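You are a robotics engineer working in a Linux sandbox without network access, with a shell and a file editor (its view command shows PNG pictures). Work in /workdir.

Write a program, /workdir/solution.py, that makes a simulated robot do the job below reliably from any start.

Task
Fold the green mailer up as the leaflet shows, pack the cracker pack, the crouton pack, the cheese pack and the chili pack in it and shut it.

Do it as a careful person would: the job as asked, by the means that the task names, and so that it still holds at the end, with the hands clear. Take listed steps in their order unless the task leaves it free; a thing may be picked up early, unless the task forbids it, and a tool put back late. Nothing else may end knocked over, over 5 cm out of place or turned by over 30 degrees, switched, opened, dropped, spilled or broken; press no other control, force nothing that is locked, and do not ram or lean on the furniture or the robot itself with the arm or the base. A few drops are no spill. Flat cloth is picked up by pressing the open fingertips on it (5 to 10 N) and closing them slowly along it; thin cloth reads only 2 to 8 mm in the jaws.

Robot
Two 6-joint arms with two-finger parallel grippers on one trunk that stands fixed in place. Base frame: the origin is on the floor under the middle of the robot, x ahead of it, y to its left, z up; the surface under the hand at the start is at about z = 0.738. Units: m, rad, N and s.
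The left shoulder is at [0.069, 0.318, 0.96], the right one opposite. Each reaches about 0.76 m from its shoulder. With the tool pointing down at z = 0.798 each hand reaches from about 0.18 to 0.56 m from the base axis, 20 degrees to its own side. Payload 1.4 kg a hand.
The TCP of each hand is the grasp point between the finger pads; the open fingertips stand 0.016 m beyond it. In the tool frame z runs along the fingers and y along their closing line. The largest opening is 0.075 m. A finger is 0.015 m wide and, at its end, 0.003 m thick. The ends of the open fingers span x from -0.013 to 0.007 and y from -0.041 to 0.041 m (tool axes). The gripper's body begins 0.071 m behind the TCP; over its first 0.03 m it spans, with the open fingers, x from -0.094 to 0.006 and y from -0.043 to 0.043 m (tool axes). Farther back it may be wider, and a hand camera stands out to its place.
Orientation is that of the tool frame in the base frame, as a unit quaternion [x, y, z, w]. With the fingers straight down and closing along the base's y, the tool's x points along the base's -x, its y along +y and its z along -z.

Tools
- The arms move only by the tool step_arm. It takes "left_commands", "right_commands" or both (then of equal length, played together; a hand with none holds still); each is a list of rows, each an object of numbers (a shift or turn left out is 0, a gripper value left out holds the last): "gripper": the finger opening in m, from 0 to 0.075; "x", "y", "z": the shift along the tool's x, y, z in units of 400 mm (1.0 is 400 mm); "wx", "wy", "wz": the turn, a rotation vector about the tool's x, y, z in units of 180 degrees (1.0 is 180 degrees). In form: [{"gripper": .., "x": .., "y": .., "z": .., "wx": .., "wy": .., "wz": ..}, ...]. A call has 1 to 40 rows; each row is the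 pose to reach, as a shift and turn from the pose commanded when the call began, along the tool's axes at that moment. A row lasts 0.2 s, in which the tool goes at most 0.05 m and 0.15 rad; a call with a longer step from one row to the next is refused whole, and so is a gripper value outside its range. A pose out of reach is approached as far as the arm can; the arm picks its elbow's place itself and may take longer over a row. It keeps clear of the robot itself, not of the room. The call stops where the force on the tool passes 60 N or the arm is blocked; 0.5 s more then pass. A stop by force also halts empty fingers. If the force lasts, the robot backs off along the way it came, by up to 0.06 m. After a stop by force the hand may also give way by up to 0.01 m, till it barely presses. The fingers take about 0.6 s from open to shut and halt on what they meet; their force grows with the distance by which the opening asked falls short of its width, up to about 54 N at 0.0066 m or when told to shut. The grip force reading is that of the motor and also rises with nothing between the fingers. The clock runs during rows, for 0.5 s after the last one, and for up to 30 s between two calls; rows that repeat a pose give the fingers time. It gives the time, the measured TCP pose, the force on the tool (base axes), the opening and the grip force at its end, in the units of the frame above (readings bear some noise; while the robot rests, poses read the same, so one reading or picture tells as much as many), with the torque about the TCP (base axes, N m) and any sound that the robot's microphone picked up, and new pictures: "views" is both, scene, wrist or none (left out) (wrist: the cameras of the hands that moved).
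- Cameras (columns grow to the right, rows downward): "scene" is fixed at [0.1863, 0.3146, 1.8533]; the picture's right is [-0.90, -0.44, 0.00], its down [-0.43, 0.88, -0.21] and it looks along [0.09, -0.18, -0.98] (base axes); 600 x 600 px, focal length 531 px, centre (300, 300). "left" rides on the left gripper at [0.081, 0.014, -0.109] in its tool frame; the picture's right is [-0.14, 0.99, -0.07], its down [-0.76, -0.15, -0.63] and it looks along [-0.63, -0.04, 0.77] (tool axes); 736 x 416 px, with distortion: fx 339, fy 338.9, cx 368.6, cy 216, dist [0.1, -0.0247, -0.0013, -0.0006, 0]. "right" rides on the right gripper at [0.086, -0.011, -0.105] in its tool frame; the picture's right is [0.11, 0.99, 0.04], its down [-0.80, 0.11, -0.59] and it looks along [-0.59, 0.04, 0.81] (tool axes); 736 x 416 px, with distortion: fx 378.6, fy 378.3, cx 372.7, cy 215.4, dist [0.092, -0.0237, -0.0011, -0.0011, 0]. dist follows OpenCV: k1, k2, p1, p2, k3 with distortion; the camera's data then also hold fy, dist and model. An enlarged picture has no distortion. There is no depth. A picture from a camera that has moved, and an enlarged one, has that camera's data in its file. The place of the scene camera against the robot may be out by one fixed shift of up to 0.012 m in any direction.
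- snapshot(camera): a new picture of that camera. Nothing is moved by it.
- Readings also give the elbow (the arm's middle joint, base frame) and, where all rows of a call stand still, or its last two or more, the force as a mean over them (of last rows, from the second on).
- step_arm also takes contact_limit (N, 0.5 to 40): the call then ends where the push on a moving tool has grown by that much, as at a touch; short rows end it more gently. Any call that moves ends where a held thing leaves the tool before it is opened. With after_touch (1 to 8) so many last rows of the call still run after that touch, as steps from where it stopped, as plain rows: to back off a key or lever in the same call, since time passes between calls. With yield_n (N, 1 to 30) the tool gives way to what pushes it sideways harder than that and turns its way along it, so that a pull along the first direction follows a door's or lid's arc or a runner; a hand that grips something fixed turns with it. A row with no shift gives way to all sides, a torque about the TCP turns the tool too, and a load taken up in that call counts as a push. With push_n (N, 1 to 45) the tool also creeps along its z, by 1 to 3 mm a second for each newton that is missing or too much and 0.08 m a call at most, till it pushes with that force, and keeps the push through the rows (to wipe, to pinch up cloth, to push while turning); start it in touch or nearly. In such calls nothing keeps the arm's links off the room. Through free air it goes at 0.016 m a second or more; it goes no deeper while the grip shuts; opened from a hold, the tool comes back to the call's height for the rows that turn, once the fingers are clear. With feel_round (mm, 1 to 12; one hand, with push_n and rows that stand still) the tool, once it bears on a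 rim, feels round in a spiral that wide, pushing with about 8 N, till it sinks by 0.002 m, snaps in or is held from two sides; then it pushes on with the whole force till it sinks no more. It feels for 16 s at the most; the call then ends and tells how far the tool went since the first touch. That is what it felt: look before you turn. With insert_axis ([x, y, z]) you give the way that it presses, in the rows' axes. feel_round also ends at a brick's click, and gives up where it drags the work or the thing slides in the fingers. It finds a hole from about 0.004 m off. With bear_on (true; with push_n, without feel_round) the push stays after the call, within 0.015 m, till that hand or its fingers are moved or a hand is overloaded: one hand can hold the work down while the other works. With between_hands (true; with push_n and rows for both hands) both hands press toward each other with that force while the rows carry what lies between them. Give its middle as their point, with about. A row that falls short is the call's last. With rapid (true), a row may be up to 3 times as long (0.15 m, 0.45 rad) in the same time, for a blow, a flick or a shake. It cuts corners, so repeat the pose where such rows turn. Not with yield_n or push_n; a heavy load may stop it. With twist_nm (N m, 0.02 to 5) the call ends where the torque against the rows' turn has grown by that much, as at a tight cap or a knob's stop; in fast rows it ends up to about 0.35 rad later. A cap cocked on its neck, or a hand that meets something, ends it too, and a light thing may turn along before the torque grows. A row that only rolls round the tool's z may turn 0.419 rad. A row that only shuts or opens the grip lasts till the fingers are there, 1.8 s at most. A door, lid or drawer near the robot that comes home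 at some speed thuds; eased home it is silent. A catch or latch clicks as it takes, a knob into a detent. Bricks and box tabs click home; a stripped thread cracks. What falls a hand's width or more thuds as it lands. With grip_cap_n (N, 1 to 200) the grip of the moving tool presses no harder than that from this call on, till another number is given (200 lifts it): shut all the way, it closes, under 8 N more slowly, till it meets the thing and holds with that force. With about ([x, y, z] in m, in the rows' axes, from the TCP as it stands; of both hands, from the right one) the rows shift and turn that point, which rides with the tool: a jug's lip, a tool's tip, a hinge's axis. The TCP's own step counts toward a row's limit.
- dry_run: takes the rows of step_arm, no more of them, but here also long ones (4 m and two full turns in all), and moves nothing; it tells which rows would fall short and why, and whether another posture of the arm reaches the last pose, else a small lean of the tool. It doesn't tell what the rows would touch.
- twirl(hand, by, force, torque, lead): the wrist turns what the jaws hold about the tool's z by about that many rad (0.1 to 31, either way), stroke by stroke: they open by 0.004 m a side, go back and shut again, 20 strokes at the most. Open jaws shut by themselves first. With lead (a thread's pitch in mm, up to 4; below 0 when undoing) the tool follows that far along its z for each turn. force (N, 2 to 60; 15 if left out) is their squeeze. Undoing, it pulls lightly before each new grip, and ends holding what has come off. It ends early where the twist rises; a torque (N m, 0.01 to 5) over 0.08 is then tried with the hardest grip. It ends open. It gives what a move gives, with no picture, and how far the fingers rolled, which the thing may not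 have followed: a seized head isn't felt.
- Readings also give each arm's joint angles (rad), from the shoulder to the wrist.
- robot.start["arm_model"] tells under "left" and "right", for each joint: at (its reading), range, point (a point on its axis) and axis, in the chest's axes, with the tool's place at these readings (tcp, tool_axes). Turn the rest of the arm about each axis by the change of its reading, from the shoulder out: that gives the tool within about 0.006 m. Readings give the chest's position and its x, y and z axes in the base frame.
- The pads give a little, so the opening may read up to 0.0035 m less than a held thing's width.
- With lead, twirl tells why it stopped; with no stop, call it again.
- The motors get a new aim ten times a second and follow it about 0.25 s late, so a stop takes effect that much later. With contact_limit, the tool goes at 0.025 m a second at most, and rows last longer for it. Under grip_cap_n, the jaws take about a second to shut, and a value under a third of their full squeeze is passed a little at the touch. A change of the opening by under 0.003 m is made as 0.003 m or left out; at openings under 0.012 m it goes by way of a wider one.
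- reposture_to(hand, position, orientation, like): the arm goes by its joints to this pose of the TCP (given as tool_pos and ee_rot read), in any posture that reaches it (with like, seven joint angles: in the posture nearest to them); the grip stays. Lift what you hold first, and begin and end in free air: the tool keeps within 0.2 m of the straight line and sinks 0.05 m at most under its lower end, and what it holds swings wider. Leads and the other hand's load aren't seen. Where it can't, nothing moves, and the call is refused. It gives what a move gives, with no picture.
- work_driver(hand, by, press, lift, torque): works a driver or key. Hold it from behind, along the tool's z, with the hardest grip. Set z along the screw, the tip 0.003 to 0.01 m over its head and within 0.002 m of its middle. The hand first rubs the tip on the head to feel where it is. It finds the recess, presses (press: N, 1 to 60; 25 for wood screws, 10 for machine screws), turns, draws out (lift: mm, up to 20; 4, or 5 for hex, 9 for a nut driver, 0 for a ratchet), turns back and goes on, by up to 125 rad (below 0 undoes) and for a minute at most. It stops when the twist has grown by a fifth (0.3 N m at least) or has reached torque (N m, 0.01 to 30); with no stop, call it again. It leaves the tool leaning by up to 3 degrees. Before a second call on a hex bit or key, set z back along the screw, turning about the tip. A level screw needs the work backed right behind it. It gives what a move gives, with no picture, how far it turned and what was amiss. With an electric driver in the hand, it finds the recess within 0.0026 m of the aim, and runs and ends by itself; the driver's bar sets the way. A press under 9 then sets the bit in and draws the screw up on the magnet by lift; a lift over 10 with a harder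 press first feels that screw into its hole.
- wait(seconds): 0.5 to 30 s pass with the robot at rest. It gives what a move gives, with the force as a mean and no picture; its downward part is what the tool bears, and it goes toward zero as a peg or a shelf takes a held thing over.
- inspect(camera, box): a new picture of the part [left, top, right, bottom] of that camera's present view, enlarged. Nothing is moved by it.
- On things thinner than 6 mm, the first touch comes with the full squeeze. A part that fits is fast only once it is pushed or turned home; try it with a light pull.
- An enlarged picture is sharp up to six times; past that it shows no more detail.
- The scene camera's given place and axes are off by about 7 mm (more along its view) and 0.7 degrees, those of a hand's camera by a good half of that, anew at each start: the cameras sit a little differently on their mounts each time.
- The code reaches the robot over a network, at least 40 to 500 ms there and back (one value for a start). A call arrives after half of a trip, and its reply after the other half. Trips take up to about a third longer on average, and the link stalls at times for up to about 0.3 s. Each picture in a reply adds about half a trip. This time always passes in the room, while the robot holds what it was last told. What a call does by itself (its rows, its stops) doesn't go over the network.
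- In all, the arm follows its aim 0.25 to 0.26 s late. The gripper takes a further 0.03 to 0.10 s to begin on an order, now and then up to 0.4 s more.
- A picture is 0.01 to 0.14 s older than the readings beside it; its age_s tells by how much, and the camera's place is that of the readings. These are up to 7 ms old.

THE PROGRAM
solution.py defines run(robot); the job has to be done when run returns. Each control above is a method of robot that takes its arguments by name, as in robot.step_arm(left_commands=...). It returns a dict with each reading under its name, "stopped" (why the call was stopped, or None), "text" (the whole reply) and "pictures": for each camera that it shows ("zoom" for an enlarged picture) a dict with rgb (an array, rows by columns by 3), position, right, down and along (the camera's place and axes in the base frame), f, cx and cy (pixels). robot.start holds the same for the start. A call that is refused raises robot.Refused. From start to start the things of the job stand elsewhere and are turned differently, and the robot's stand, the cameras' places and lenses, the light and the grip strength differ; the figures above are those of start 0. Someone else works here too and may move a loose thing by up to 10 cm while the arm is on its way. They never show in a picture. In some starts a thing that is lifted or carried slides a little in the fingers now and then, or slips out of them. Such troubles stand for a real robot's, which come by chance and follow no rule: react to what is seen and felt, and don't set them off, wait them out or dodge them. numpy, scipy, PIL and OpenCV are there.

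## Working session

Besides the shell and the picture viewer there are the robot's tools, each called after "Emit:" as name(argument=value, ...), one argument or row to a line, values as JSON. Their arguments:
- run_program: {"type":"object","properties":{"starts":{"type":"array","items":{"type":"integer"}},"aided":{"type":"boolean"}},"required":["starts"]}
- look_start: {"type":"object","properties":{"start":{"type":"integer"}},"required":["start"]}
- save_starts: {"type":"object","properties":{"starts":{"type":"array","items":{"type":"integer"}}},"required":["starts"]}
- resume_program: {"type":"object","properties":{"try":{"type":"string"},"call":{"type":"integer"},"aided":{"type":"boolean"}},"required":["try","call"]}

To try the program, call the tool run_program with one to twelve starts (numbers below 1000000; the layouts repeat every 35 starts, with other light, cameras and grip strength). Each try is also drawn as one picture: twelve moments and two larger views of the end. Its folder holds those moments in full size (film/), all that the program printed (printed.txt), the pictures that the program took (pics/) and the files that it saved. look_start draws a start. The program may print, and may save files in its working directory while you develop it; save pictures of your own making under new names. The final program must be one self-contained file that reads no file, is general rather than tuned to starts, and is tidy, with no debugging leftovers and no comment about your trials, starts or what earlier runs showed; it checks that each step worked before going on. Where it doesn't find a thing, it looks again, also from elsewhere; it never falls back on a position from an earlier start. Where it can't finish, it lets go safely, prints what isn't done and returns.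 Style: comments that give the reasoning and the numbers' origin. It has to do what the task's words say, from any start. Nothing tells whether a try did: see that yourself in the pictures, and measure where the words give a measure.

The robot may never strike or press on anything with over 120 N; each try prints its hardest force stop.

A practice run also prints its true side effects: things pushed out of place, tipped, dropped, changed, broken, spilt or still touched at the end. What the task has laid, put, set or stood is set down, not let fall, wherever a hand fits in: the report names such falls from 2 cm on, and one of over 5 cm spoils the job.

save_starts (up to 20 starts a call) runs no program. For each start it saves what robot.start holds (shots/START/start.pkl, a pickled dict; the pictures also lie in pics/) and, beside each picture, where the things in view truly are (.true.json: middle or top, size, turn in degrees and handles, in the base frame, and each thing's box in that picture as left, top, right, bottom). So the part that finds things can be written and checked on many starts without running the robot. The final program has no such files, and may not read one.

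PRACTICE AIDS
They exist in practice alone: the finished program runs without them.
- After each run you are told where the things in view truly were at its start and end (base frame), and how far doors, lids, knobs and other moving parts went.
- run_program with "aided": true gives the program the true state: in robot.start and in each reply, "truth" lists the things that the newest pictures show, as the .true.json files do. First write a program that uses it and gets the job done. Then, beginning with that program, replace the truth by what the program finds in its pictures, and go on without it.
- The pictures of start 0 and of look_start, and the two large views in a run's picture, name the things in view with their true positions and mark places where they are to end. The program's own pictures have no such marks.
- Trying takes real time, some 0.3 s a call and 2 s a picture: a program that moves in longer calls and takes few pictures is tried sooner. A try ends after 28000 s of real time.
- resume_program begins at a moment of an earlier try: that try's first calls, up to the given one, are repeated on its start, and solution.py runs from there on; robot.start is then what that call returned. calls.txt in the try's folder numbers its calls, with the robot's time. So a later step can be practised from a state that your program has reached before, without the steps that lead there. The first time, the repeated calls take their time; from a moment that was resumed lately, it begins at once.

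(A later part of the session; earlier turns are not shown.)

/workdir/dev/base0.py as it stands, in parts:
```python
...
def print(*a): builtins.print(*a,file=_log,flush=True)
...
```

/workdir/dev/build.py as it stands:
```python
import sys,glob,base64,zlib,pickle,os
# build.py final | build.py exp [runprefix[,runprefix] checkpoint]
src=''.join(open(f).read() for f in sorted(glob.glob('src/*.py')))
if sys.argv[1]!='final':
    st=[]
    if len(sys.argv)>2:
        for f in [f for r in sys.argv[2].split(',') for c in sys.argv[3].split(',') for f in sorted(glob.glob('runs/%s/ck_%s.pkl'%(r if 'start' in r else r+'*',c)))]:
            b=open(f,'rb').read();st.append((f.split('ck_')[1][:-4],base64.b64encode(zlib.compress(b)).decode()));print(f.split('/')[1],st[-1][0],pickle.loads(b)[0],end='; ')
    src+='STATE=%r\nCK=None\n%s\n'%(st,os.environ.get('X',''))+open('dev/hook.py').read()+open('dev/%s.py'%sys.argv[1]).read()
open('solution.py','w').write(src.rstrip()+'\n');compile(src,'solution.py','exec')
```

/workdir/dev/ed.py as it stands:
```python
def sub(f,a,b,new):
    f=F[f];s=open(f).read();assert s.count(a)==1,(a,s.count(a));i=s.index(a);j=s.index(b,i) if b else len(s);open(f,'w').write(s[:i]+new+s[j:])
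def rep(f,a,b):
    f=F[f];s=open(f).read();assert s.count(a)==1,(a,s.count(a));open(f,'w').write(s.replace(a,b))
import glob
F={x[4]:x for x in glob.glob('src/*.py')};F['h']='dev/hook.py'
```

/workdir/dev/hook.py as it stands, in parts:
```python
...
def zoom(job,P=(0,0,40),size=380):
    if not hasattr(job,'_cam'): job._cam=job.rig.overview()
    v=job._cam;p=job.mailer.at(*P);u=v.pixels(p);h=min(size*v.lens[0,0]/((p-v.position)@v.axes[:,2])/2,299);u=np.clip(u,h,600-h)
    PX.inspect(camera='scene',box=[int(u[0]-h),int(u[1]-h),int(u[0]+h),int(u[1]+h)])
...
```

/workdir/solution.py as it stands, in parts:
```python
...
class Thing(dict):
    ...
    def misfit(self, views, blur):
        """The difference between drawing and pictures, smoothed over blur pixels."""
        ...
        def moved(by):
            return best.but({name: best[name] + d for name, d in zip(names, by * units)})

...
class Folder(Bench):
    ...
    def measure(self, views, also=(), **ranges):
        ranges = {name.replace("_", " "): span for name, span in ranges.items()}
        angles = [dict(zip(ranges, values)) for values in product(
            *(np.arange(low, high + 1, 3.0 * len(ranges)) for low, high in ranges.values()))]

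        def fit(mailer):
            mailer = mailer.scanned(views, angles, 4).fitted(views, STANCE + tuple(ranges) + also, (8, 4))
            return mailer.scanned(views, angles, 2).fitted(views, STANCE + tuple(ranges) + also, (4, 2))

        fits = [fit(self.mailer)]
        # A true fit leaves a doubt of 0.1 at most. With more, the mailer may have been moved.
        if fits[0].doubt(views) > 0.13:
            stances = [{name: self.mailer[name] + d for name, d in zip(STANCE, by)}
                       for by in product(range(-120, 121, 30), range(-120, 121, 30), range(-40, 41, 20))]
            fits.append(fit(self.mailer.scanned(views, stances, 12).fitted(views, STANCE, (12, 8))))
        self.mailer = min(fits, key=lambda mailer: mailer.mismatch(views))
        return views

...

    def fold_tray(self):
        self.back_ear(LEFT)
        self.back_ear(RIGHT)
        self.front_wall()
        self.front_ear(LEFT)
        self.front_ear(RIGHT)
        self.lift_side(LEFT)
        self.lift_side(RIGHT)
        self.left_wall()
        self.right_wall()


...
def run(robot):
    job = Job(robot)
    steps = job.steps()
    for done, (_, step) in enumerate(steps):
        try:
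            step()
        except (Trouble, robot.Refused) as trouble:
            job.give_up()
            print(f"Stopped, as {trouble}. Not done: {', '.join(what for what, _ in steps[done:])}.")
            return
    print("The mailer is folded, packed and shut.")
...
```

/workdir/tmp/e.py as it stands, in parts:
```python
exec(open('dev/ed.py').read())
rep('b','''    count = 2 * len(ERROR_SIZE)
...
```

```bash
cd /workdir && cat src/b_vision.py
```

```text
# ---------------------------------------------------------------- seeing the mailer

class View:
    """A picture without distortion, with its camera and its pixels sorted by colour."""

    def __init__(self, picture, arm=None):
        self.lens = np.array([[picture["f"], 0, picture["cx"] - 0.5],
                              [0, picture.get("fy", picture["f"]), picture["cy"] - 0.5],
                              [0, 0, 1]])
        self.rgb = np.ascontiguousarray(picture["rgb"], np.uint8)
        if picture.get("dist") is not None:
            self.rgb = cv2.undistort(self.rgb, self.lens, np.array(picture["dist"], float))
        self.arm = arm
        self.given = (arm and arm.read, 1000 * np.array(picture["position"]),
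                      np.array([picture["right"], picture["down"], picture["along"]]).T)
        self.place_camera()
        self.free = np.uint8(self.rgb.any(-1))          # what the hand itself doesn't hide
        for part in hand_shape(arm.width, 4)[:3] if arm else ():
            tip, axes = arm.place()
            cv2.fillPoly(self.free, [cv2.convexHull(np.int32(self.pixels(tip + part @ axes.T)))], 0)
        self.sort_pixels()

    def sort_pixels(self):
        """Sets the masks of the board, the table, the packs, and of what tells of the board."""
        # Of their summed channels, the board has about 0.12 more green than red, and the table
        # and the board's cut edges at least 0.14 more red than blue.
        red, green, blue = cv2.split(cv2.GaussianBlur(self.rgb.astype(np.float32), (0, 0), 0.7))
        total = red + green + blue + 20
        warmth = (red - blue) / total
        greenness = (green - red) / total * ((warmth < 0.17) & (green > blue))
        board = np.median(np.append(greenness[greenness > 0.065], 0.12))
        self.mask = np.float32(np.clip((greenness / board - 0.25) / 0.3, 0, 1))
        table = cv2.erode(np.uint8((warmth > 0.07) & (self.mask < 0.1)), np.ones((3, 3))) * self.free > 0
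        # In log colour ratios, the wood, grey things and their blends lie within 0.05 of one
        # line, and the packs' yellow, orange, red and blue 0.15 to 1 away from it.
        logs = np.log(cv2.GaussianBlur(self.rgb.astype(np.float32), (0, 0), 1) + 10)
        ratios = logs[..., :2] - logs[..., 1:]
        wood = np.median(np.vstack([ratios[table], [0.25, 0.25]]), 0)
        share = np.clip(ratios @ wood / (wood @ wood), 0, 1.15)
        oddness = np.linalg.norm(ratios - share[..., None] * wood, axis=-1) * (self.mask < 0.3)
        self.hue = np.int16(wrap(heading(np.moveaxis(ratios, -1, 0)) + 30))    # rises from blue to yellow
        self.wood = (share > 0.6) * self.free
        self.vivid = (oddness > 0.125) * self.free
        # Gloss may give the yellow pack's top the very hue of the wood. But it is 0.3 or more
        # lighter than the wood around it, whose planks differ by about 0.1.
        light = logs[..., 0]
        ground = np.where(self.wood, light, np.median(np.append(light[self.wood > 0], 5)))
        ground = cv2.medianBlur(np.uint8(45 * ground[::4, ::4] + 0.5), 61) / 45
        lighter = np.maximum(light - cv2.resize(ground, light.shape[::-1]), 0)
        pale = (np.hypot(oddness / 0.09, lighter / 0.2) > 1) & (self.wood | (red > 245))
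        self.tinted = self.vivid | pale * self.free
        # The table and the white leaflet tell that there is no board. The dark hands and the packs
        # may hide it, as the white arms do from the scene camera, and in deep shade it is black.
        white = (total > 0.8 * np.median(np.append(total[table], 500))) & bool(self.arm)
        known = np.uint8((self.mask > 0.5) | (warmth > 0.07) | white)
        known = cv2.erode(cv2.dilate(known, np.ones((5, 5))), np.ones((7, 7))) * self.free
        packs = cv2.dilate(cv2.erode(self.vivid, np.ones((7, 7))), np.ones((13, 13)))
        self.known = known * (1 - packs) * ((total > 60) | (self.mask > 0.5))

    def place_camera(self):
        self.position, self.axes = self.arm.camera(*self.given) if self.arm else self.given[1:]

    def pixels(self, points):
        local = (points - self.position) @ self.axes
        depth = np.maximum(local[..., 2:], 10)
        return local[..., :2] / depth * np.diag(self.lens)[:2] + self.lens[:2, 2]

    def spot(self, pixel, height):
        """The point at this height that a pixel shows."""
        ray = self.axes @ np.linalg.solve(self.lens, (*pixel, 1))
        return self.position + ray * (height - self.position[2]) / min(ray[2], -1e-3)

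    def sample(self, image, points):
        """The image's values at a grid of points; 0 outside the picture."""
        return cv2.remap(image, self.pixels(points).astype(np.float32), None, cv2.INTER_LINEAR)


def blank_panels():
    """The die-cut as measured in pictures of the flat blank: for each panel its parent, the
    way it extends from its crease, the crease's distance that way, and its outline. X runs
    along the mailer to its right and Y toward the lid, from the middle of its floor."""
    def both(*half):
        return list(half) + [(-x, y) for x, y in reversed(half)]

    panels = {
        "floor": (None, None, None, both((103.2, -64), (103.2, 64))),
        "front wall": ("floor", (0, -1), 64, both(
            (100, -64), (100, -126.4), (11, -126.4), (9.5, -121), (4, -116))),
        "back wall": ("floor", (0, 1), 64, both((100, 64), (100, 127.1))),
        "lid": ("back wall", (0, 1), 127.1, both((92.2, 127.1), (92.2, 251.7))),
        "tuck flap": ("lid", (0, 1), 251.7, both(
            (87.7, 251.7), (87.7, 290), (82, 302.5), (69, 309.6))),
    }
    ear = [(100, 66.3), (155, 66.3), (159.5, 71.7), (159.5, 109), (134, 123), (100, 125.3)]
    for side, word in SIDE_NAME.items():
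        for name, parent, crease, outline in (
                ("front ear", "front wall", 100, [(x, -y) for x, y in ear]),
                ("back ear", "back wall", 100, ear),
                ("outer wall", "floor", 103.2,
                 [(103.2, -65.3), (166.3, -65.3), (166.3, 65.3), (103.2, 65.3)]),
                ("wall top", word + " outer wall", 166.3,
                 [(166.3, -63), (173.1, -61), (173.1, 61), (166.3, 63)]),
                ("inner wall", word + " wall top", 173.1,
                 [(173.1, -61), (233.8, -58), (233.8, 58), (173.1, 61)]),
                ("lid wing", "lid", 92.2,
                 [(92.2, 130), (102, 131.8), (109.3, 135.5), (120, 144), (130, 156), (146, 182),
                  (146, 226.5), (92.2, 246)])):
            panels[word + " " + name] = (parent, (side, 0), crease,
                                         [(side * x, y) for x, y in outline])
    return panels


BOARD = 3.0
PANELS = blank_panels()
OUTLINES = [np.array([(x, y, 0) for x, y in panel[3]], float) for panel in PANELS.values()]
CORNERS = np.concatenate(OUTLINES)
PANEL_NUMBERS = np.arange(len(PANELS))[:, None]
PANEL_MAP = np.full((701, 701), -1, np.int32)    # the panel at each mm of the flat blank
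for _index, _outline in enumerate(OUTLINES):
    cv2.fillPoly(PANEL_MAP, [np.int32(16 * (_outline[:, :2] + 350))], _index, shift=4)


def panel_at(points):
    cells = np.clip(points[..., :2] + 350.5, 0, 700).astype(int)
    return PANEL_MAP[cells[..., 1], cells[..., 0]]


def cut_edges():
    """The cut edges in short pieces, and the slots: their panels, corners and outward directions."""
    names, pieces = list(PANELS), []
    for index, outline in enumerate(OUTLINES):
        sense = np.sign(cv2.contourArea(np.float32(outline[:, :2]), oriented=True))
        for a, b in zip(outline, np.roll(outline, -1, 0)):
            length = np.linalg.norm(b - a)
            out = sense * np.cross(b - a, UP) / length
            marks = np.linspace(a, b, int(length / 10) + 2)
            for c, d in zip(marks, marks[1:]):
                other = panel_at((c + d) / 2 + 2 * out)
                if other < 0 or not (PANELS[names[other]][0] == names[index]
                                     or PANELS[names[index]][0] == names[other]):
                    half = UP * BOARD / 2
                    pieces.append((index, [c - half, d - half, d + half, c + half], out))
    slot = np.array([(94.9, 21, 1.5), (98.5, 21, 1.5), (98.5, 46.3, 1.5), (94.9, 46.3, 1.5)])
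    pieces += [(0, slot * (x, y, 1), UP) for x in (-1, 1) for y in (-1, 1)]
    return [np.array(column) for column in zip(*pieces)]


EDGE_PANEL, EDGE_CORNERS, EDGE_OUT = cut_edges()
STANCE = ("x", "y", "yaw")
POSE = ("x", "y", "z", "roll", "pitch", "yaw")


class Thing(dict):
    """The values that describe a thing (z is the table's height), found by drawing it as a
    view would show it and comparing that with the view's mask."""

    def __missing__(self, name):
        return 0.0

    def but(self, changes):
        return type(self)({**self, **changes})

    @property
    def axes(self):
        return rx(self["roll"]) @ ry(self["pitch"]) @ rz(self["yaw"])

    def at(self, *point):
        """A point of the thing's frame (Z from the table) in the base frame."""
        return np.array([self["x"], self["y"], self["z"]]) + self.axes @ point

    def local(self, point):
        return (point - self.at(0, 0, 0)) @ self.axes

    def aim(self, point, axes, force=(0, 0, 0), **more):
        """An aim given in the thing's frame."""
        return Aim(self.at(*point), self.axes @ axes, self.axes @ force, **more)

    def misfit(self, views, blur):
        """The difference between drawing and pictures, smoothed over blur pixels."""
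        parts = []
        for view in views:
            gap = (self.draw(view) - view.mask) * view.known
            gap = cv2.resize(gap, None, fx=1 / blur, fy=1 / blur, interpolation=cv2.INTER_AREA)
            parts.append(blur * cv2.GaussianBlur(gap, (0, 0), 1).ravel())
        return np.concatenate(parts)

    def mismatch(self, views, blur=2):
        """About the number of pixels that the drawing gets wrong."""
        return float(np.sum(self.misfit(views, blur) ** 2))

    def scanned(self, views, choices, blur=3):
        """This thing with that one of the choices of changes that the views bear out best."""
        return min(map(self.but, choices), key=lambda thing: thing.mismatch(views, blur))

    def fitted(self, views, names, blurs=(8, 4, 2)):
        """This thing with the named values fitted to the views, from coarse to fine."""
        # Each unit moves the outline by about a millimetre.
        units = np.array([0.3 if name in POSE[3:] else 1.0 for name in names])
        best = self

        def moved(by):
            return best.but({name: best[name] + d for name, d in zip(names, by * units)})

        for blur in blurs:
            gap = best.misfit(views, blur)
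            for _ in range(8):
                slopes = np.array([moved(d).misfit(views, blur) - moved(-d).misfit(views, blur)
                                   for d in np.eye(len(names)) * blur / 4]) / (blur / 2)
                # The damping leaves alone what the views don't show.
                step = -np.linalg.solve(slopes @ slopes.T + np.eye(len(names)) / blur, slopes @ gap)
                trials = [(thing.misfit(views, blur), thing)
                          for thing in (moved(step * gain) for gain in (0.5, 1, 2))]
                trial_gap, trial = min(trials, key=lambda pair: pair[0] @ pair[0])
                if trial_gap @ trial_gap >= gap @ gap:
                    break
                gap, best = trial_gap, trial
                if np.abs(step).max() < blur / 10:
                    break
        return best


class Mailer(Thing):
    """The mailer's pose and, under each panel's name, how far its crease is folded."""

    def off(self, other):
        """How far the floor's back corners lie from the other's, at most."""
        return max(np.linalg.norm((self.at(x, 64, 0) - other.at(x, 64, 0))[:2]) for x in (-100, 100))

    def frames(self):
        """The turns and the shifts that take the flat blank's points to each panel."""
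        frames = {"floor": (self.axes, self.at(0, 0, BOARD / 2))}
        for name, (parent, way, crease, _) in list(PANELS.items())[1:]:
            axes, shift = frames[parent]
            pivot = crease * np.array([*way, 0])
            folded = axes @ turn(np.radians(self[name]) * np.array([way[1], -way[0], 0]))
            frames[name] = (folded, shift + (axes - folded) @ pivot)
        return [np.array(column) for column in zip(*frames.values())]

    def crossed(self, starts, ends):
        """For each panel and each of these lines, whether the line passes through the panel."""
        axes, shifts = self.frames()
        starts, ends = ((points - shifts[:, None]) @ axes for points in (starts, ends))
        share = starts[..., 2] / (starts[..., 2] - ends[..., 2] + 1e-9)
        hits = panel_at(starts + share[..., None] * (ends - starts))
        return (hits == PANEL_NUMBERS) & (share > 0) & (share < 1)

    def draw(self, view):
        """1 where the view would show the green faces, else 0."""
        axes, shifts = self.frames()
        image = np.zeros(view.mask.shape, np.uint8)
        for outline, frame, shift in zip(OUTLINES, axes, shifts):
            for face in (-BOARD / 2, BOARD / 2):
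                corners = view.pixels((outline + face * UP) @ frame.T + shift)
                cv2.fillPoly(image, [np.int32(16 * corners)], 1, shift=4)
        # Cut edges are tan. One shows if it faces the camera and no other panel lies between.
        quads = EDGE_CORNERS @ axes[EDGE_PANEL].transpose(0, 2, 1) + shifts[EDGE_PANEL, None]
        eyes = np.einsum("pi,pij->pj", view.position - shifts, axes)
        facing = np.sum((eyes[EDGE_PANEL] - EDGE_CORNERS.mean(1)) * EDGE_OUT, 1) > 0
        quads, others = quads[facing], EDGE_PANEL[facing] != PANEL_NUMBERS
        hidden = (self.crossed(quads.mean(1), view.position) & others).any(0)
        if not hidden.all():
            cv2.fillPoly(image, np.int32(16 * view.pixels(quads[~hidden])), 0, shift=4)
        return image

    def doubt(self, views):
        """The share of its drawing that the views don't show as board; all, if they hide it."""
        drawn = [self.draw(view) * view.known for view in views]
        green = sum(np.sum(part * view.mask) for part, view in zip(drawn, views))
        return 1 - green / max(sum(map(np.sum, drawn)), 4000)

    def in_way_of(self, aim):
        """Whether the hand would come within 3 mm of a raised panel at this aim."""
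        for part in hand_shape(aim.grip, 3):
            corners = aim.tip + part @ aim.axes.T
            corners[:, 2] = np.maximum(corners[:, 2], self["z"] + 2 * BOARD)
            if self.crossed(*corners[np.triu_indices(len(part), 1), :]).any():
                return True
        return False

    def shadow(self, grid):
        """1 in the cells of a map of the table that the mailer covers, else 0."""
        image = np.zeros(grid.shape[:2], np.uint8)
        for outline, axes, shift in zip(OUTLINES, *self.frames()):
            cells = (outline @ axes.T + shift - grid[0, 0])[:, :2] / CELL
            cv2.fillPoly(image, [np.int32(16 * cells)], 1, shift=4)
        return image


CELL = 5.0                             # of the maps of the table seen from above


def table_grid(height):
    x, y = np.meshgrid(np.arange(-150, 1100, CELL), np.arange(-750, 950, CELL))
    return np.dstack([x, y, np.full_like(x, height)])


def find_blank(view, height):
    """Searches the whole table for the flat blank; None if the view shows too little of it."""
    grid = table_grid(height)
    votes = view.sample((2 * view.mask - 1) * view.known, grid)
    reach = int(350 / CELL)
    x, y = np.meshgrid(*[CELL * np.arange(-reach, reach + 1)] * 2)
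    found = []
    for yaw in range(-270, 90, 4):
        shape = np.float32(panel_at(np.dstack([x, y, 0 * x]) @ rz(yaw)) >= 0)
        pattern = 2 * shape - cv2.dilate(shape, np.ones((7, 7)))
        _, score, _, (column, row) = cv2.minMaxLoc(cv2.matchTemplate(votes, pattern, cv2.TM_CCORR))
        found.append((score / np.abs(pattern).sum(), yaw, *grid[row + reach, column + reach]))
    score, yaw, x, y, z = max(found)
    return Mailer(x=x, y=y, z=z, yaw=yaw) if score > 0.35 else None


def sight_blank(view, guess):
    """The flat blank's place and axes in the camera's frame; None if it doesn't fit well."""
    for start in (guess, None):
        start = start or find_blank(view, guess["z"])
        if start:
            seen = start.fitted([view], STANCE, (16,)).fitted([view], POSE)
            if np.sum(seen.draw(view) * view.known) > 15000 and seen.doubt([view]) < 0.04:
                return (seen.at(0, 0, 0) - view.position) @ view.axes, view.axes.T @ seen.axes
    return None


def calibrate(arms, batches):
    """Sets the arms' errors so that all sightings of a batch agree on one blank, lying level.

    A batch is a list of (view, place, axes) as sight_blank gives them. Returns the last blank."""
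    def seen(view, place, axes):
        view.place_camera()
        return view.position + view.axes @ place, view.axes @ axes

    def gaps(values):
        for arm, scores in zip(arms, np.split(values[:count], 2)):
            arm.assume(scores)
        rows = [values[:count]]
        for batch, (x, y, yaw) in zip(batches, values[count + 1:].reshape(-1, 3)):
            for place, axes in (seen(*sighting) for sighting in batch):
                # One sighting is good to about 1 mm and 0.2 degrees; wild ones count less.
                gap = np.r_[place - (x, y, values[count]), turn_of(axes @ rz(-yaw)) / 0.0035]
                rows.append(gap / (1 + gap @ gap / 25) ** 0.25)
        return np.concatenate(rows)

    count, commands = 2 * len(ERROR_SPREAD), [arm.command(arm.aim) - arm.trim for arm in arms]
    firsts = [seen(*batch[0]) for batch in batches]
    start = np.concatenate([arm.scores for arm in arms] + [firsts[0][0][2:]]
                           + [(*place[:2], heading(axes[:, 0])) for place, axes in firsts])
    values = start + least_squares(lambda d: gaps(start + d), 0 * start, method="lm",
                                   ftol=1e-3).x
    gaps(values)
    for arm, q in zip(arms, commands):          # the same command now stands for another aim
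        arm.aim = Aim(*arm.place(q), grip=arm.aim.grip)
    return Mailer(x=values[-3], y=values[-2], z=values[count], yaw=wrap(values[-1] + 90) - 90)


# ---------------------------------------------------------------- seeing the table and the packs

PACK_HEIGHT = 17.0                     # all four, within 2 mm
PACK_RANGE = 620                       # from the mailer; what lies farther off is out of reach


class Pack(Thing):
    """A pack lying flat, its length along its X."""

    @property
    def area(self):
        return self["length"] * self["width"]

    def covers(self, point, margin):
        return all(np.abs(self.local(point))[:2] < np.array([self["length"], self["width"]]) / 2 + margin)

    def draw(self, view):
        corners = np.array([self.at(x * self["length"], y * self["width"], z) for x in (-0.5, 0.5)
                            for y in (-0.5, 0.5) for z in (0, PACK_HEIGHT)])
        hull = cv2.convexHull(np.int32(16 * view.pixels(corners)))
        return cv2.fillPoly(np.zeros(view.mask.shape, np.uint8), [hull], 1, shift=4)


def distance(one, other):
    return np.hypot(one["x"] - other["x"], one["y"] - other["y"])


def outlines_of(mask):
    return cv2.findContours(np.uint8(mask), cv2.RETR_EXTERNAL, cv2.CHAIN_APPROX_NONE)[0]


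def pack_around(points, height):
    """The smallest pack that covers these points of the table."""
    (x, y), (a, b), yaw = cv2.minAreaRect(np.float32(points)[:, :2].copy())
    return Pack(x=x, y=y, z=height, yaw=yaw + 90 * (b > a), length=max(a, b), width=min(a, b))


def packs_of(pixels, clear, view, height, split=True):
    """The packs that the patches of these pixels show, where the view is clear."""
    packs = []
    pixels = cv2.morphologyEx(pixels, cv2.MORPH_OPEN, np.ones((3, 3)))
    for outline in outlines_of(cv2.morphologyEx(pixels, cv2.MORPH_CLOSE, np.ones((5, 5)))):
        hull = cv2.convexHull(outline)
        pack = pack_around([view.spot(pixel, height + PACK_HEIGHT) for pixel in hull[:, 0]], height)
        if pack["width"] < 25 or pack["length"] > 220:
            continue
        patch = copy(view)
        patch.mask, patch.known = cv2.fillPoly(0 * view.mask, [hull], 1), clear
        pack = pack.fitted([patch], STANCE + ("length", "width"), (4, 2))
        if pack["width"] > pack["length"]:
            pack.update(length=pack["width"], width=pack["length"], yaw=pack["yaw"] + 90)
        # One pack's hues span up to 20 degrees, and those of any two lie over 30 apart.
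        low, high = np.percentile(view.hue[pixels * patch.mask > 0], (15, 85))
        if split and high - low > 27:
            parts = [pixels * patch.mask * (sign * (view.hue - (low + high) / 2) > 0) for sign in (-1, 1)]
            pair = [pack for part, other in (parts, parts[::-1]) for pack in packs_of(
                part, clear * (1 - cv2.dilate(other, np.ones((5, 5)))), view, height, False)]
            if len(pair) == 2 and distance(*pair) > 30:
                packs += pair
                continue
        if (45 < pack["length"] < 98 and 30 < pack["width"] < 60
                and pack.mismatch([patch]) < 0.06 * patch.mask.sum()):
            rim = cv2.erode(view.free, np.ones((7, 7)), borderValue=0)[outline[:, 0, 1], outline[:, 0, 0]]
            packs.append(pack.but(dict(whole=rim.mean() > 0.85)))
    return packs


def packs_in(view, height, without=()):
    """The packs that a near view shows on ground of this height, less the given ones."""
    clear = view.free
    for pack in without:
        clear = clear * (1 - cv2.dilate(pack.draw(view), np.ones((11, 11))))
    packs, pale = (packs_of(pixels * clear, clear, view, height) for pixels in (view.vivid, view.tinted))
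    # The vivid pixels give the truer outline, unless they are only a part of the pack.
    pale = [seen for seen in pale
            if all(distance(seen, pack) > 35 or seen.area > 1.13 * pack.area for pack in packs)]
    return pale + [pack for pack in packs if all(distance(seen, pack) > 35 for seen in pale)]


class Table:
    """A map of the table: where it is bare, and where things of a pack's colour and size lie."""

    def __init__(self, views, blank):
        self.grid = table_grid(blank["z"])
        total, wood, vivid, tinted = np.zeros((4, *self.grid.shape[:2]))
        raised = self.grid + UP * PACK_HEIGHT / 2
        for view in views:
            # Steep, near views count most; the scene camera, which is uncalibrated, least.
            away = view.position - self.grid
            weight = (away[..., 2] / np.sum(away ** 2, -1) * 400) ** 2 * (1 if view.arm else 0.01)
            total += weight * view.sample(view.free, self.grid)
            wood += weight * view.sample(view.wood, self.grid)
            vivid += weight * view.sample(view.vivid, raised)
            tinted += weight * view.sample(view.vivid | view.tinted * view.wood, raised)
        top = np.uint8((wood > 0.6 * total) | (panel_at(blank.local(self.grid)) >= 0))
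        self.packs = []
        # The yellow pack may be only tinted, but so may a shine on the table right beside a pack.
        for marked in (tinted > 0.4 * total, vivid > 0.4 * total, vivid > 0.75 * total):
            for step in (cv2.MORPH_CLOSE, cv2.MORPH_OPEN):
                marked = cv2.morphologyEx(np.uint8(marked), step, np.ones((3, 3)))
            for outline in outlines_of(marked):
                pack = pack_around(self.grid[outline[:, 0, 1], outline[:, 0, 0]], blank["z"])
                patch = cv2.fillPoly(0 * top, [outline], 1)
                around = cv2.dilate(patch, np.ones((15, 15))) > patch
                if (20 < pack["width"] and 35 < pack["length"] < 125 and top[around].mean() > 0.55
                        and distance(pack, blank) < PACK_RANGE
                        and all(distance(pack, other) > 45 for other in self.packs)):
                    self.packs.append(pack)
                    top |= patch
        self.top = cv2.morphologyEx(top, cv2.MORPH_CLOSE, np.ones((5, 5)))
        self.find_strip(total > 0, blank)
        self.top[self.grid @ self.ahead < self.edge] = 0        # where the blank overhangs

    def find_strip(self, seen, blank):
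        """The widest free strip before the robot: from the table's edge to the leaflet."""
        middle = blank.at(0, 60, 0)
        others = self.grid[seen & (cv2.morphologyEx(1 - self.top, cv2.MORPH_OPEN,
                                                    np.ones((7, 7))) > 0)]
        strips = []
        for yaw in range(-45, 46):
            ahead, aside = ((others - middle) @ rz(yaw)).T[:2]
            ahead = np.append(ahead[np.abs(aside) < 280], (-400, 500))
            near, far = ahead[ahead < 0].max(), ahead[ahead > 0].min()
            strips.append((far - near, yaw, near, far))
        _, self.yaw, near, far = max(strips)
        self.ahead = rz(self.yaw)[:, 0]
        self.edge, self.leaflet = middle @ self.ahead + (near, far)

    def room(self, points):
        """How far points lie within the table's top."""
        return self.depth_in(self.top, points)

    def clearance(self, mailers, points):
        """How far points lie from the mailer in any of these poses."""
        return self.depth_in(1 - np.max([mailer.shadow(self.grid) for mailer in mailers], 0), points)

    def depth_in(self, area, points):
        cells = np.int32((np.array(points) - self.grid[0, 0]) / CELL + 0.5)
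        return CELL * cv2.distanceTransform(area, cv2.DIST_L2, 5)[cells[..., 1], cells[..., 0]]
```

```bash
cd /workdir && cat src/e_pack.py; ls tmp/*leaf* pics 2>/dev/null | head
```

```text
# ---------------------------------------------------------------- packing

class Packer(Folder):
    """Lays the packs flat in the tray, their lengths along it: the larger two at the back and
    the smaller two before them. That leaves room at the walls for the lid's wings and flap."""

    def berth(self, pack, side, column):
        """The aim that sets the pack down. Even the longest then ends 9 mm short of the wing.

        The hand leans toward the robot, or its wrist would meet the standing lid: in the back
        row by tilting the pack on its front edge. There it also leans to its own side, so that
        its pads hold the pack 3 mm that way from the tips."""
        if pack["endwise"]:
            return self.mailer.aim((37 * column, -21, BOARD + 5), rx(20) @ downward(-90))
        edge = (42 * column - 3 * side, 57 - pack["width"], BOARD)
        return self.mailer.aim(edge + rx(20) @ (0, pack["width"] / 2, 5),
                               rx(20) @ ry(20 * side) @ downward(90 * side - 90))

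    def stow(self, pack, column):
        """Carries the pack to its berth and marks it as stowed, unless it slips out on the way."""
        def hover(x, **more):
            tip = self.mailer.at(x, -25 * pack["endwise"], 88)
            return replace(self.berth(pack, side, column), tip=tip, pace=25, **more)

        side, _ = self.pick(pack, [(20, pack["endwise"])])
        arm = self.arms[side]
        rise = 80 if distance(pack, self.mailer) < 200 else 25
        if not (self.carry(pack, side, arm.aim.shifted(rise * UP), hover(210 * side, swing=True))
                and self.carry(pack, side, *[hover(40 * column)] * 2)):
            return
        self.measure([self.rig.view(hand) for hand in self.arms])
        berth = self.berth(pack, side, column)
        if not self.carry(pack, side, hover(40 * column),
                          *[berth.shifted(self.mailer.axes @ (0, -6, 28), pace=15)] * 2):
            return
        self.rig.settle(side)
        self.set_down(side, berth, arm.width + 12)
        self.rig.go(side, hover(40 * column, grip=arm.aim.grip), hover(190 * side, grip=arm.aim.grip))
        pack.update(x=berth.tip[0], y=berth.tip[1], yaw=self.mailer["yaw"], stowed=True)

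    def covers_floor(self, pack, views):
        """Whether some view shows mostly other than green board where the pack is to lie."""
        shapes = [pack.draw(view) * view.free for view in views]
        return any(np.sum(shape * (1 - view.mask)) > 0.55 * shape.sum() > 100
                   for shape, view in zip(shapes, views))

    def put_in(self, pack, column):
        for _ in range(6):
            pack["stowed"] = False
            if not self.in_tray(pack):
                self.square_up(45)
            try:
                self.stow(pack, column)
            except Trouble:
                if self.load or not self.in_tray(pack):
                    raise
                print("A pack slipped over the tray and can't be taken up again; it stays where it fell.")
                pack["fallen"] = True
            for side in self.arms:
                self.let_go(side)
            views = self.look(also=("lid",))
            if pack["fallen"] or pack["stowed"] and self.covers_floor(pack, views):
                return
        raise Trouble("a pack won't stay in the fingers")

    def pack_up(self):
        self.packs.sort(key=lambda pack: -pack.area)
        for endwise, row in enumerate((self.packs[:2], self.packs[2:])):
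            for column, pack in zip((LEFT, RIGHT), sorted(row, key=lambda pack: -pack["y"])):
                pack["endwise"] = endwise
                self.put_in(pack, column)


pics:
```

```bash
cd /workdir; ls runs | head -8; ls runs/002*/pics runs/003*/pics 2>/dev/null | head -20
```

```text
002_start0
003_start3
004_start3
005_start19
006_start19
007_start19
008_start19
009_start19
runs/002_start0/pics:
000_left.json
000_left.png
000_right.json
000_right.png
000_scene.json
000_scene.png
001_zoom.json
001_zoom.png
002_zoom.json
002_zoom.png
003_zoom.json
003_zoom.png
004_zoom.json
004_zoom.png
005_zoom.json
005_zoom.png
006_zoom.json
006_zoom.png
```

```bash
cd /workdir && ls runs/002*/pics/*zoom.png runs/003*/pics/*zoom.png | wc -l; ls -S tmp/*.png tmp/*.jpg | head -0; python3 - <<'EOF'
import cv2,glob,numpy as np
fs=sorted(glob.glob('runs/002*/pics/*zoom.png'))[:6]+sorted(glob.glob('runs/003*/pics/*zoom.png'))[:6]
print(fs)
ims=[cv2.resize(cv2.imread(f),(300,220)) for f in fs]
while len(ims)%4: ims.append(0*ims[0])
cv2.imwrite('tmp/z.jpg',np.vstack([np.hstack(ims[i:i+4]) for i in range(0,len(ims),4)]))
EOF
```

```text
12
['runs/002_start0/pics/001_zoom.png', 'runs/002_start0/pics/002_zoom.png', 'runs/002_start0/pics/003_zoom.png', 'runs/002_start0/pics/004_zoom.png', 'runs/002_start0/pics/005_zoom.png', 'runs/002_start0/pics/006_zoom.png', 'runs/003_start3/pics/001_zoom.png', 'runs/003_start3/pics/002_zoom.png', 'runs/003_start3/pics/003_zoom.png', 'runs/003_start3/pics/004_zoom.png', 'runs/003_start3/pics/005_zoom.png', 'runs/003_start3/pics/006_zoom.png']ls: cannot access 'tmp/*.jpg': No such file or directory
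```

View /workdir/tmp/z.jpg

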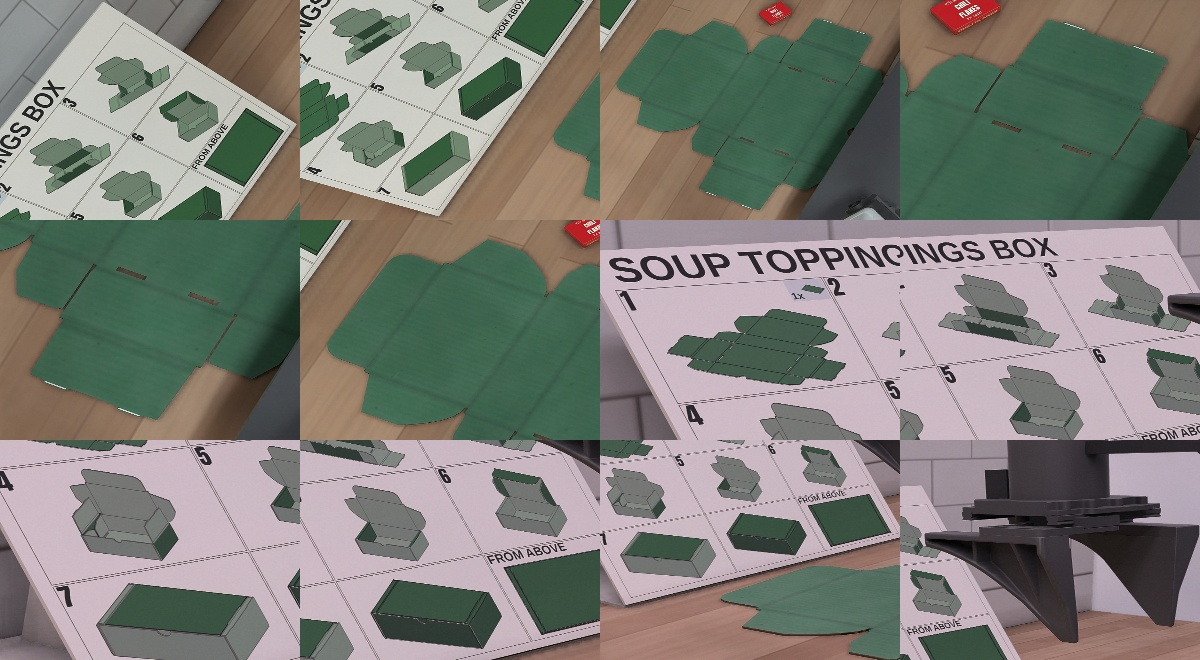

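```bash
cd /workdir && cat > tmp/e1.py <<'EOF'
exec(open('dev/ed.py').read())
rep('d','# A true fit leaves a doubt of 0.1 at most. With more, the mailer may have been moved.','# A true fit leaves a doubt of up to about 0.1. With more, the mailer may have been moved.')
rep('d','''    def fold_tray(self):
''','''    def fold_tray(self):
        """The leaflet's steps 2 to 5. Unlike there, the back wall comes after the ears: the flat
        blank offers no grip, so its back ears serve as the handles for raising both long walls."""
''')
rep('f','''        except (Trouble, robot.Refused) as trouble:
''','''        except Exception as trouble:        # whatever it is, the hands have to let go
''')
EOF
python3 tmp/e1.py && python3 dev/build.py final && wc solution.py && awk 'length>108{print FILENAME": "FNR": "length}' solution.py; grep -nE 'open\(|truth|pickle|print\(|start [0-9]|trial|debug|TODO' solution.py | cut -c1-140; python3 - <<'EOF'
import ast,re,collections
s=open('/workdir/solution.py').read();t=ast.parse(s)
words=collections.Counter(re.findall(r'[A-Za-z_]\w*',s))
for n in ast.walk(t):
    if isinstance(n,(ast.FunctionDef,ast.ClassDef)) and words[n.name]<2: print('unused',n.name)
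    if isinstance(n,ast.Name) and isinstance(n.ctx,ast.Store) and words[n.id]<2: print('unused',n.id)
    if isinstance(n,ast.FunctionDef):
        st={x.id for x in ast.walk(n) if isinstance(x,ast.Name) and isinstance(x.ctx,ast.Store)}|{a.arg for a in n.args.args}
        ld={x.id for x in ast.walk(n) if isinstance(x,ast.Name) and isinstance(x.ctx,ast.Load)}
        u=st-ld-{'_','self'}
        if u: print(n.name,u)
EOF
```

```text
  2218  14434 116722 solution.py
572:                trials = [(thing.misfit(views, blur), thing)
574:                trial_gap, trial = min(trials, key=lambda pair: pair[0] @ pair[0])
575:                if trial_gap @ trial_gap >= gap @ gap:
577:                gap, best = trial_gap, trial
1943:                print("A pack slipped over the tray and can't be taken up again; it stays where it fell.")
2216:            print(f"Stopped, as {trouble}. Not done: {', '.join(what for what, _ in steps[done:])}.")
2218:    print("The mailer is folded, packed and shut.")
unused __missing__
__missing__ {'name'}
```

```bash
cd /workdir && cat > tmp/e1.py <<'EOF'
exec(open('dev/ed.py').read())
rep('b','''                trials = [(thing.misfit(views, blur), thing)
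                          for thing in (moved(step * gain) for gain in (0.5, 1, 2))]
                trial_gap, trial = min(trials, key=lambda pair: pair[0] @ pair[0])
                if trial_gap @ trial_gap >= gap @ gap:
                    break
                gap, best = trial_gap, trial
''','''                options = [(thing.misfit(views, blur), thing)
                           for thing in (moved(step * gain) for gain in (0.5, 1, 2))]
                new_gap, new = min(options, key=lambda pair: pair[0] @ pair[0])
                if new_gap @ new_gap >= gap @ gap:
                    break
                gap, best = new_gap, new
''')
EOF
python3 tmp/e1.py && python3 dev/build.py final && cp solution.py tmp/final_A.py
```

```text
(no output)
```

Emit:
run_program(
  starts=[20,21,22,23,24,25,26,27,28,29],
)

```text
start 20: the program ran to its end; ended at 1515 s after 764 calls; force stops 0; side effects: none; picture: runs/109_start20/film.png
truly, at the start (base frame, m): green mailer middle [0.321, 0.07, 0.749], turned -97.0 degrees; cracker pack middle [0.389, 0.424, 0.757], turned 80.0 degrees; green mailer inside top [0.325, 0.07, 0.75], turned -97.0 degrees; crouton pack middle [0.303, 0.39, 0.757], turned 79.0 degrees; cheese pack middle [0.289, -0.258, 0.756], turned 118.0 degrees; chili pack middle [0.375, -0.337, 0.755], turned -100.0 degrees; green mailer left outer wall middle [0.338, 0.204, 0.749], turned to 0.0 degrees (shut 90.0, open 0.0); green mailer left wall top middle [0.342, 0.239, 0.749], turned to 0.0 degrees (shut 90.0, open 0.0); green mailer right outer wall middle [0.304, -0.064, 0.749], turned to 0.0 degrees (shut 90.0, open 0.0); green mailer right front ear middle [0.211, -0.045, 0.749], turned to -0.0 degrees (shut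 90.0, open 0.0); green mailer right wall top middle [0.299, -0.098, 0.749], turned to 0.0 degrees (shut 90.0, open 0.0); green mailer left inner wall middle [0.347, 0.273, 0.749], turned to 0.0 degrees (shut 90.0, open 0.0); green mailer right inner wall middle [0.295, -0.132, 0.749], turned to 0.0 degrees (shut 90.0, open 0.0); green mailer left back ear middle [0.431, 0.186, 0.749], turned to 0.0 degrees (shut 90.0, open 0.0); green mailer left front ear middle [0.244, 0.21, 0.749], turned to -0.0 degrees (shut 90.0, open 0.0); green mailer right back ear middle [0.398, -0.069, 0.749], turned to 0.0 degrees (shut 90.0, open 0.0)
truly, at the end (base frame, m): green mailer middle [0.462, -0.001, 0.749], turned -94.0 degrees; green mailer right wall top middle [0.455, -0.101, 0.812], turned to 94.6 degrees (shut 90.0, open 0.0); green mailer left wall top middle [0.468, 0.099, 0.812], turned to 90.2 degrees (shut 90.0, open 0.0); green mailer right lid wing middle [0.456, -0.094, 0.786], turned to 88.2 degrees (shut 90.0, open 0.0); green mailer right outer wall middle [0.455, -0.104, 0.781], turned to 89.6 degrees (shut 90.0, open 0.0); green mailer right inner wall middle [0.456, -0.098, 0.78], turned to 85.5 degrees (shut 90.0, open 0.0); green mailer left lid wing middle [0.467, 0.091, 0.786], turned to 89.0 degrees (shut 90.0, open 0.0); green mailer left outer wall middle [0.468, 0.102, 0.781], turned to 89.6 degrees (shut 90.0, open 0.0); green mailer left inner wall middle [0.468, 0.095, 0.781], turned to 89.2 degrees (shut 90.0, open 0.0); green mailer front wall middle [0.397, 0.003, 0.78], turned to 89.2 degrees (shut 90.0, open 0.0); green mailer tuck flap middle [0.4, 0.003, 0.779], turned to 88.7 degrees (shut 90.0, open 0.0); green mailer lid middle [0.462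, -0.001, 0.809], turned to 91.0 degrees (shut 90.0, open 0.0); green mailer back wall middle [0.525, -0.005, 0.78], turned to 91.2 degrees (shut 90.0, open 0.0)
truly, parts that move: green mailer left outer wall turns from 90 (shut) to 0 (open) degrees: 0 at the start, 0 to 90.4 on the way, 89.6 at the end; green mailer left wall top turns from 90 (shut) to 0 (open) degrees: 0 at the start, 0 to 94.9 on the way, 90.2 at the end; green mailer right outer wall turns from 90 (shut) to 0 (open) degrees: 0 at the start, 0 to 90.4 on the way, 89.6 at the end; green mailer right front ear turns from 90 (shut) to 0 (open) degrees: -0 at the start, -0 to 163.5 on the way, 89.6 at the end; green mailer right wall top turns from 90 (shut) to 0 (open) degrees: 0 at the start, 0 to 98.8 on the way, 94.6 at the end; green mailer left inner wall turns from 90 (shut) to 0 (open) degrees: 0 at the start, 0 to 109.5 on the way, 89.2 at the end; green mailer right inner wall turns from 90 (shut) to 0 (open) degrees: 0 at the start, 0 to 109.5 on the way, 85.5 at the end; green mailer left back ear turns from 90 (shut) to 0 (open) degrees: 0 at the start, 0 to 152.4 on the way, 89.6 at the end
The mailer is folded, packed and shut.

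start 21: the program ran to its end; ended at 1569 s after 825 calls; force stops 0; side effects: none; picture: runs/109_start21/film.png
truly, at the start (base frame, m): green mailer middle [0.426, 0.087, 0.744], turned -50.0 degrees; cracker pack middle [0.496, -0.244, 0.752], turned 102.0 degrees; green mailer inside top [0.429, 0.09, 0.746], turned -50.0 degrees; crouton pack middle [0.469, 0.402, 0.752], turned -69.0 degrees; cheese pack middle [0.612, 0.398, 0.752], turned 174.0 degrees; chili pack middle [0.429, -0.32, 0.751], turned 77.0 degrees; green mailer left outer wall middle [0.34, 0.191, 0.744], turned to 0.0 degrees (shut 90.0, open 0.0); green mailer left wall top middle [0.318, 0.218, 0.744], turned to 0.0 degrees (shut 90.0, open 0.0); green mailer left inner wall middle [0.296, 0.245, 0.744], turned to 0.0 degrees (shut 90.0, open 0.0); green mailer left back ear middle [0.417, 0.246, 0.744], turned to 0.0 degrees (shut 90.0, open 0.0); green mailer left front ear middle [0.271, 0.126, 0.744], turned to -0.0 degrees (shut 90.0, open 0.0); green mailer front wall middle [0.353, 0.026, 0.744], turned to 0.0 degrees (shut 90.0, open 0.0); green mailer right front ear middle [0.435, -0.072, 0.744], turned to -0.0 degrees (shut 90.0, open 0.0); green mailer back wall middle [0.5, 0.148, 0.744], turned to -0.0 degrees (shut 90.0, open 0.0); green mailer left lid wing middle [0.499, 0.298, 0.744], turned to 0.0 degrees (shut 90.0, open 0.0); green mailer right outer wall middle [0.512, -0.017, 0.744], turned to 0.0 degrees (shut 90.0, open 0.0)
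truly, at the end (base frame, m): green mailer middle [0.453, -0.011, 0.744], turned -94.0 degrees; green mailer right wall top middle [0.445, -0.111, 0.807], turned to 93.8 degrees (shut 90.0, open 0.0); green mailer left wall top middle [0.46, 0.089, 0.807], turned to 90.8 degrees (shut 90.0, open 0.0); green mailer right lid wing middle [0.446, -0.104, 0.781], turned to 89.0 degrees (shut 90.0, open 0.0); green mailer right outer wall middle [0.445, -0.115, 0.776], turned to 89.6 degrees (shut 90.0, open 0.0); green mailer right inner wall middle [0.446, -0.107, 0.776], turned to 85.5 degrees (shut 90.0, open 0.0); green mailer left lid wing middle [0.46, 0.081, 0.781], turned to 89.0 degrees (shut 90.0, open 0.0); green mailer left outer wall middle [0.461, 0.092, 0.776], turned to 89.6 degrees (shut 90.0, open 0.0); green mailer front wall middle [0.389, -0.007, 0.776], turned to 89.3 degrees (shut 90.0, open 0.0); green mailer left inner wall middle [0.46, 0.085, 0.776], turned to 88.6 degrees (shut 90.0, open 0.0); green mailer tuck flap middle [0.392, -0.007, 0.775], turned to 88.2 degrees (shut 90.0, open 0.0); green mailer lid middle [0.454, -0.011, 0.805], turned to 91.3 degrees (shut 90.0, open 0.0); green mailer back wall middle [0.516, -0.016, 0.776], turned to 90.8 degrees (shut 90.0, open 0.0)
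truly, parts that move: green mailer left outer wall turns from 90 (shut) to 0 (open) degrees: 0 at the start, 0 to 90.4 on the way, 89.6 at the end; green mailer left wall top turns from 90 (shut) to 0 (open) degrees: 0 at the start, 0 to 99.1 on the way, 90.8 at the end; green mailer left inner wall turns from 90 (shut) to 0 (open) degrees: 0 at the start, 0 to 108.6 on the way, 88.6 at the end; green mailer left back ear turns from 90 (shut) to 0 (open) degrees: 0 at the start, 0 to 155.3 on the way, 89.6 at the end; green mailer left front ear turns from 90 (shut) to 0 (open) degrees: -0 at the start, -1.6 to 163.2 on the way, 89.6 at the end; green mailer front wall turns from 90 (shut) to 0 (open) degrees: 0 at the start, 0 to 135.1 on the way, 89.3 at the end; green mailer right front ear turns from 90 (shut) to 0 (open) degrees: -0 at the start, -1.6 to 163.2 on the way, 89.6 at the end; green mailer back wall turns from 90 (shut) to 0 (open) degrees: -0 at the start, -0.2 to 91.3 on the way, 90.8 at the end
The mailer is folded, packed and shut.

start 22: the program ran to its end; ended at 1354 s after 763 calls; force stops 0; side effects: none; picture: runs/109_start22/film.png
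truly, at the start (base frame, m): green mailer middle [0.293, 0.141, 0.751], turned -107.0 degrees; cracker pack middle [0.099, 0.518, 0.758], turned -30.0 degrees; green mailer inside top [0.297, 0.14, 0.753], turned -107.0 degrees; crouton pack middle [0.443, 0.408, 0.758], turned 74.0 degrees; cheese pack middle [0.509, -0.196, 0.758], turned 80.0 degrees; chili pack middle [0.34, -0.155, 0.758], turned 165.0 degrees; green mailer right outer wall middle [0.254, 0.012, 0.751], turned to 0.0 degrees (shut 90.0, open 0.0); green mailer right wall top middle [0.243, -0.021, 0.751], turned to 0.0 degrees (shut 90.0, open 0.0); green mailer right inner wall middle [0.234, -0.054, 0.751], turned to 0.0 degrees (shut 90.0, open 0.0); green mailer right back ear middle [0.346, -0.009, 0.751], turned to 0.0 degrees (shut 90.0, open 0.0); green mailer right front ear middle [0.165, 0.046, 0.751], turned to -0.0 degrees (shut 90.0, open 0.0); green mailer back wall middle [0.385, 0.114, 0.751], turned to -0.0 degrees (shut 90.0, open 0.0); green mailer right lid wing middle [0.442, -0.025, 0.751], turned to 0.0 degrees (shut 90.0, open 0.0); green mailer front wall middle [0.202, 0.169, 0.751], turned to 0.0 degrees (shut 90.0, open 0.0); green mailer lid middle [0.474, 0.086, 0.751], turned to -0.0 degrees (shut 90.0, open 0.0); green mailer left outer wall middle [0.332, 0.271, 0.751], turned to 0.0 degrees (shut 90.0, open 0.0)
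truly, at the end (base frame, m): green mailer middle [0.397, -0.003, 0.751], turned -91.0 degrees; cracker pack middle [0.432, 0.035, 0.761], turned 89.0 degrees; green mailer inside top [0.401, -0.003, 0.753], turned -91.0 degrees; crouton pack middle [0.429, -0.043, 0.761], turned -91.0 degrees; cheese pack middle [0.526, -0.427, 0.758], turned -15.0 degrees; chili pack middle [0.414, -0.4, 0.758], turned 164.0 degrees; green mailer right wall top middle [0.394, -0.103, 0.814], turned to 91.3 degrees (shut 90.0, open 0.0); green mailer right lid wing middle [0.459, -0.12, 0.878], turned to 5.8 degrees (shut 90.0, open 0.0); green mailer left wall top middle [0.399, 0.097, 0.814], turned to 91.0 degrees (shut 90.0, open 0.0); green mailer left lid wing middle [0.465, 0.111, 0.878], turned to 5.4 degrees (shut 90.0, open 0.0); green mailer left front ear middle [0.363, 0.098, 0.782], turned to 89.6 degrees (shut 90.0, open 0.0); green mailer right outer wall middle [0.394, -0.106, 0.783], turned to 89.6 degrees (shut 90.0, open 0.0); green mailer right inner wall middle [0.395, -0.099, 0.783], turned to 88.0 degrees (shut 90.0, open 0.0); green mailer left outer wall middle [0.399, 0.101, 0.783], turned to 89.6 degrees (shut 90.0, open 0.0); green mailer left inner wall middle [0.399, 0.094, 0.783], turned to 88.4 degrees (shut 90.0, open 0.0); green mailer tuck flap middle [0.467, -0.004, 0.967], turned to -0.5 degrees (shut 90.0, open 0.0)
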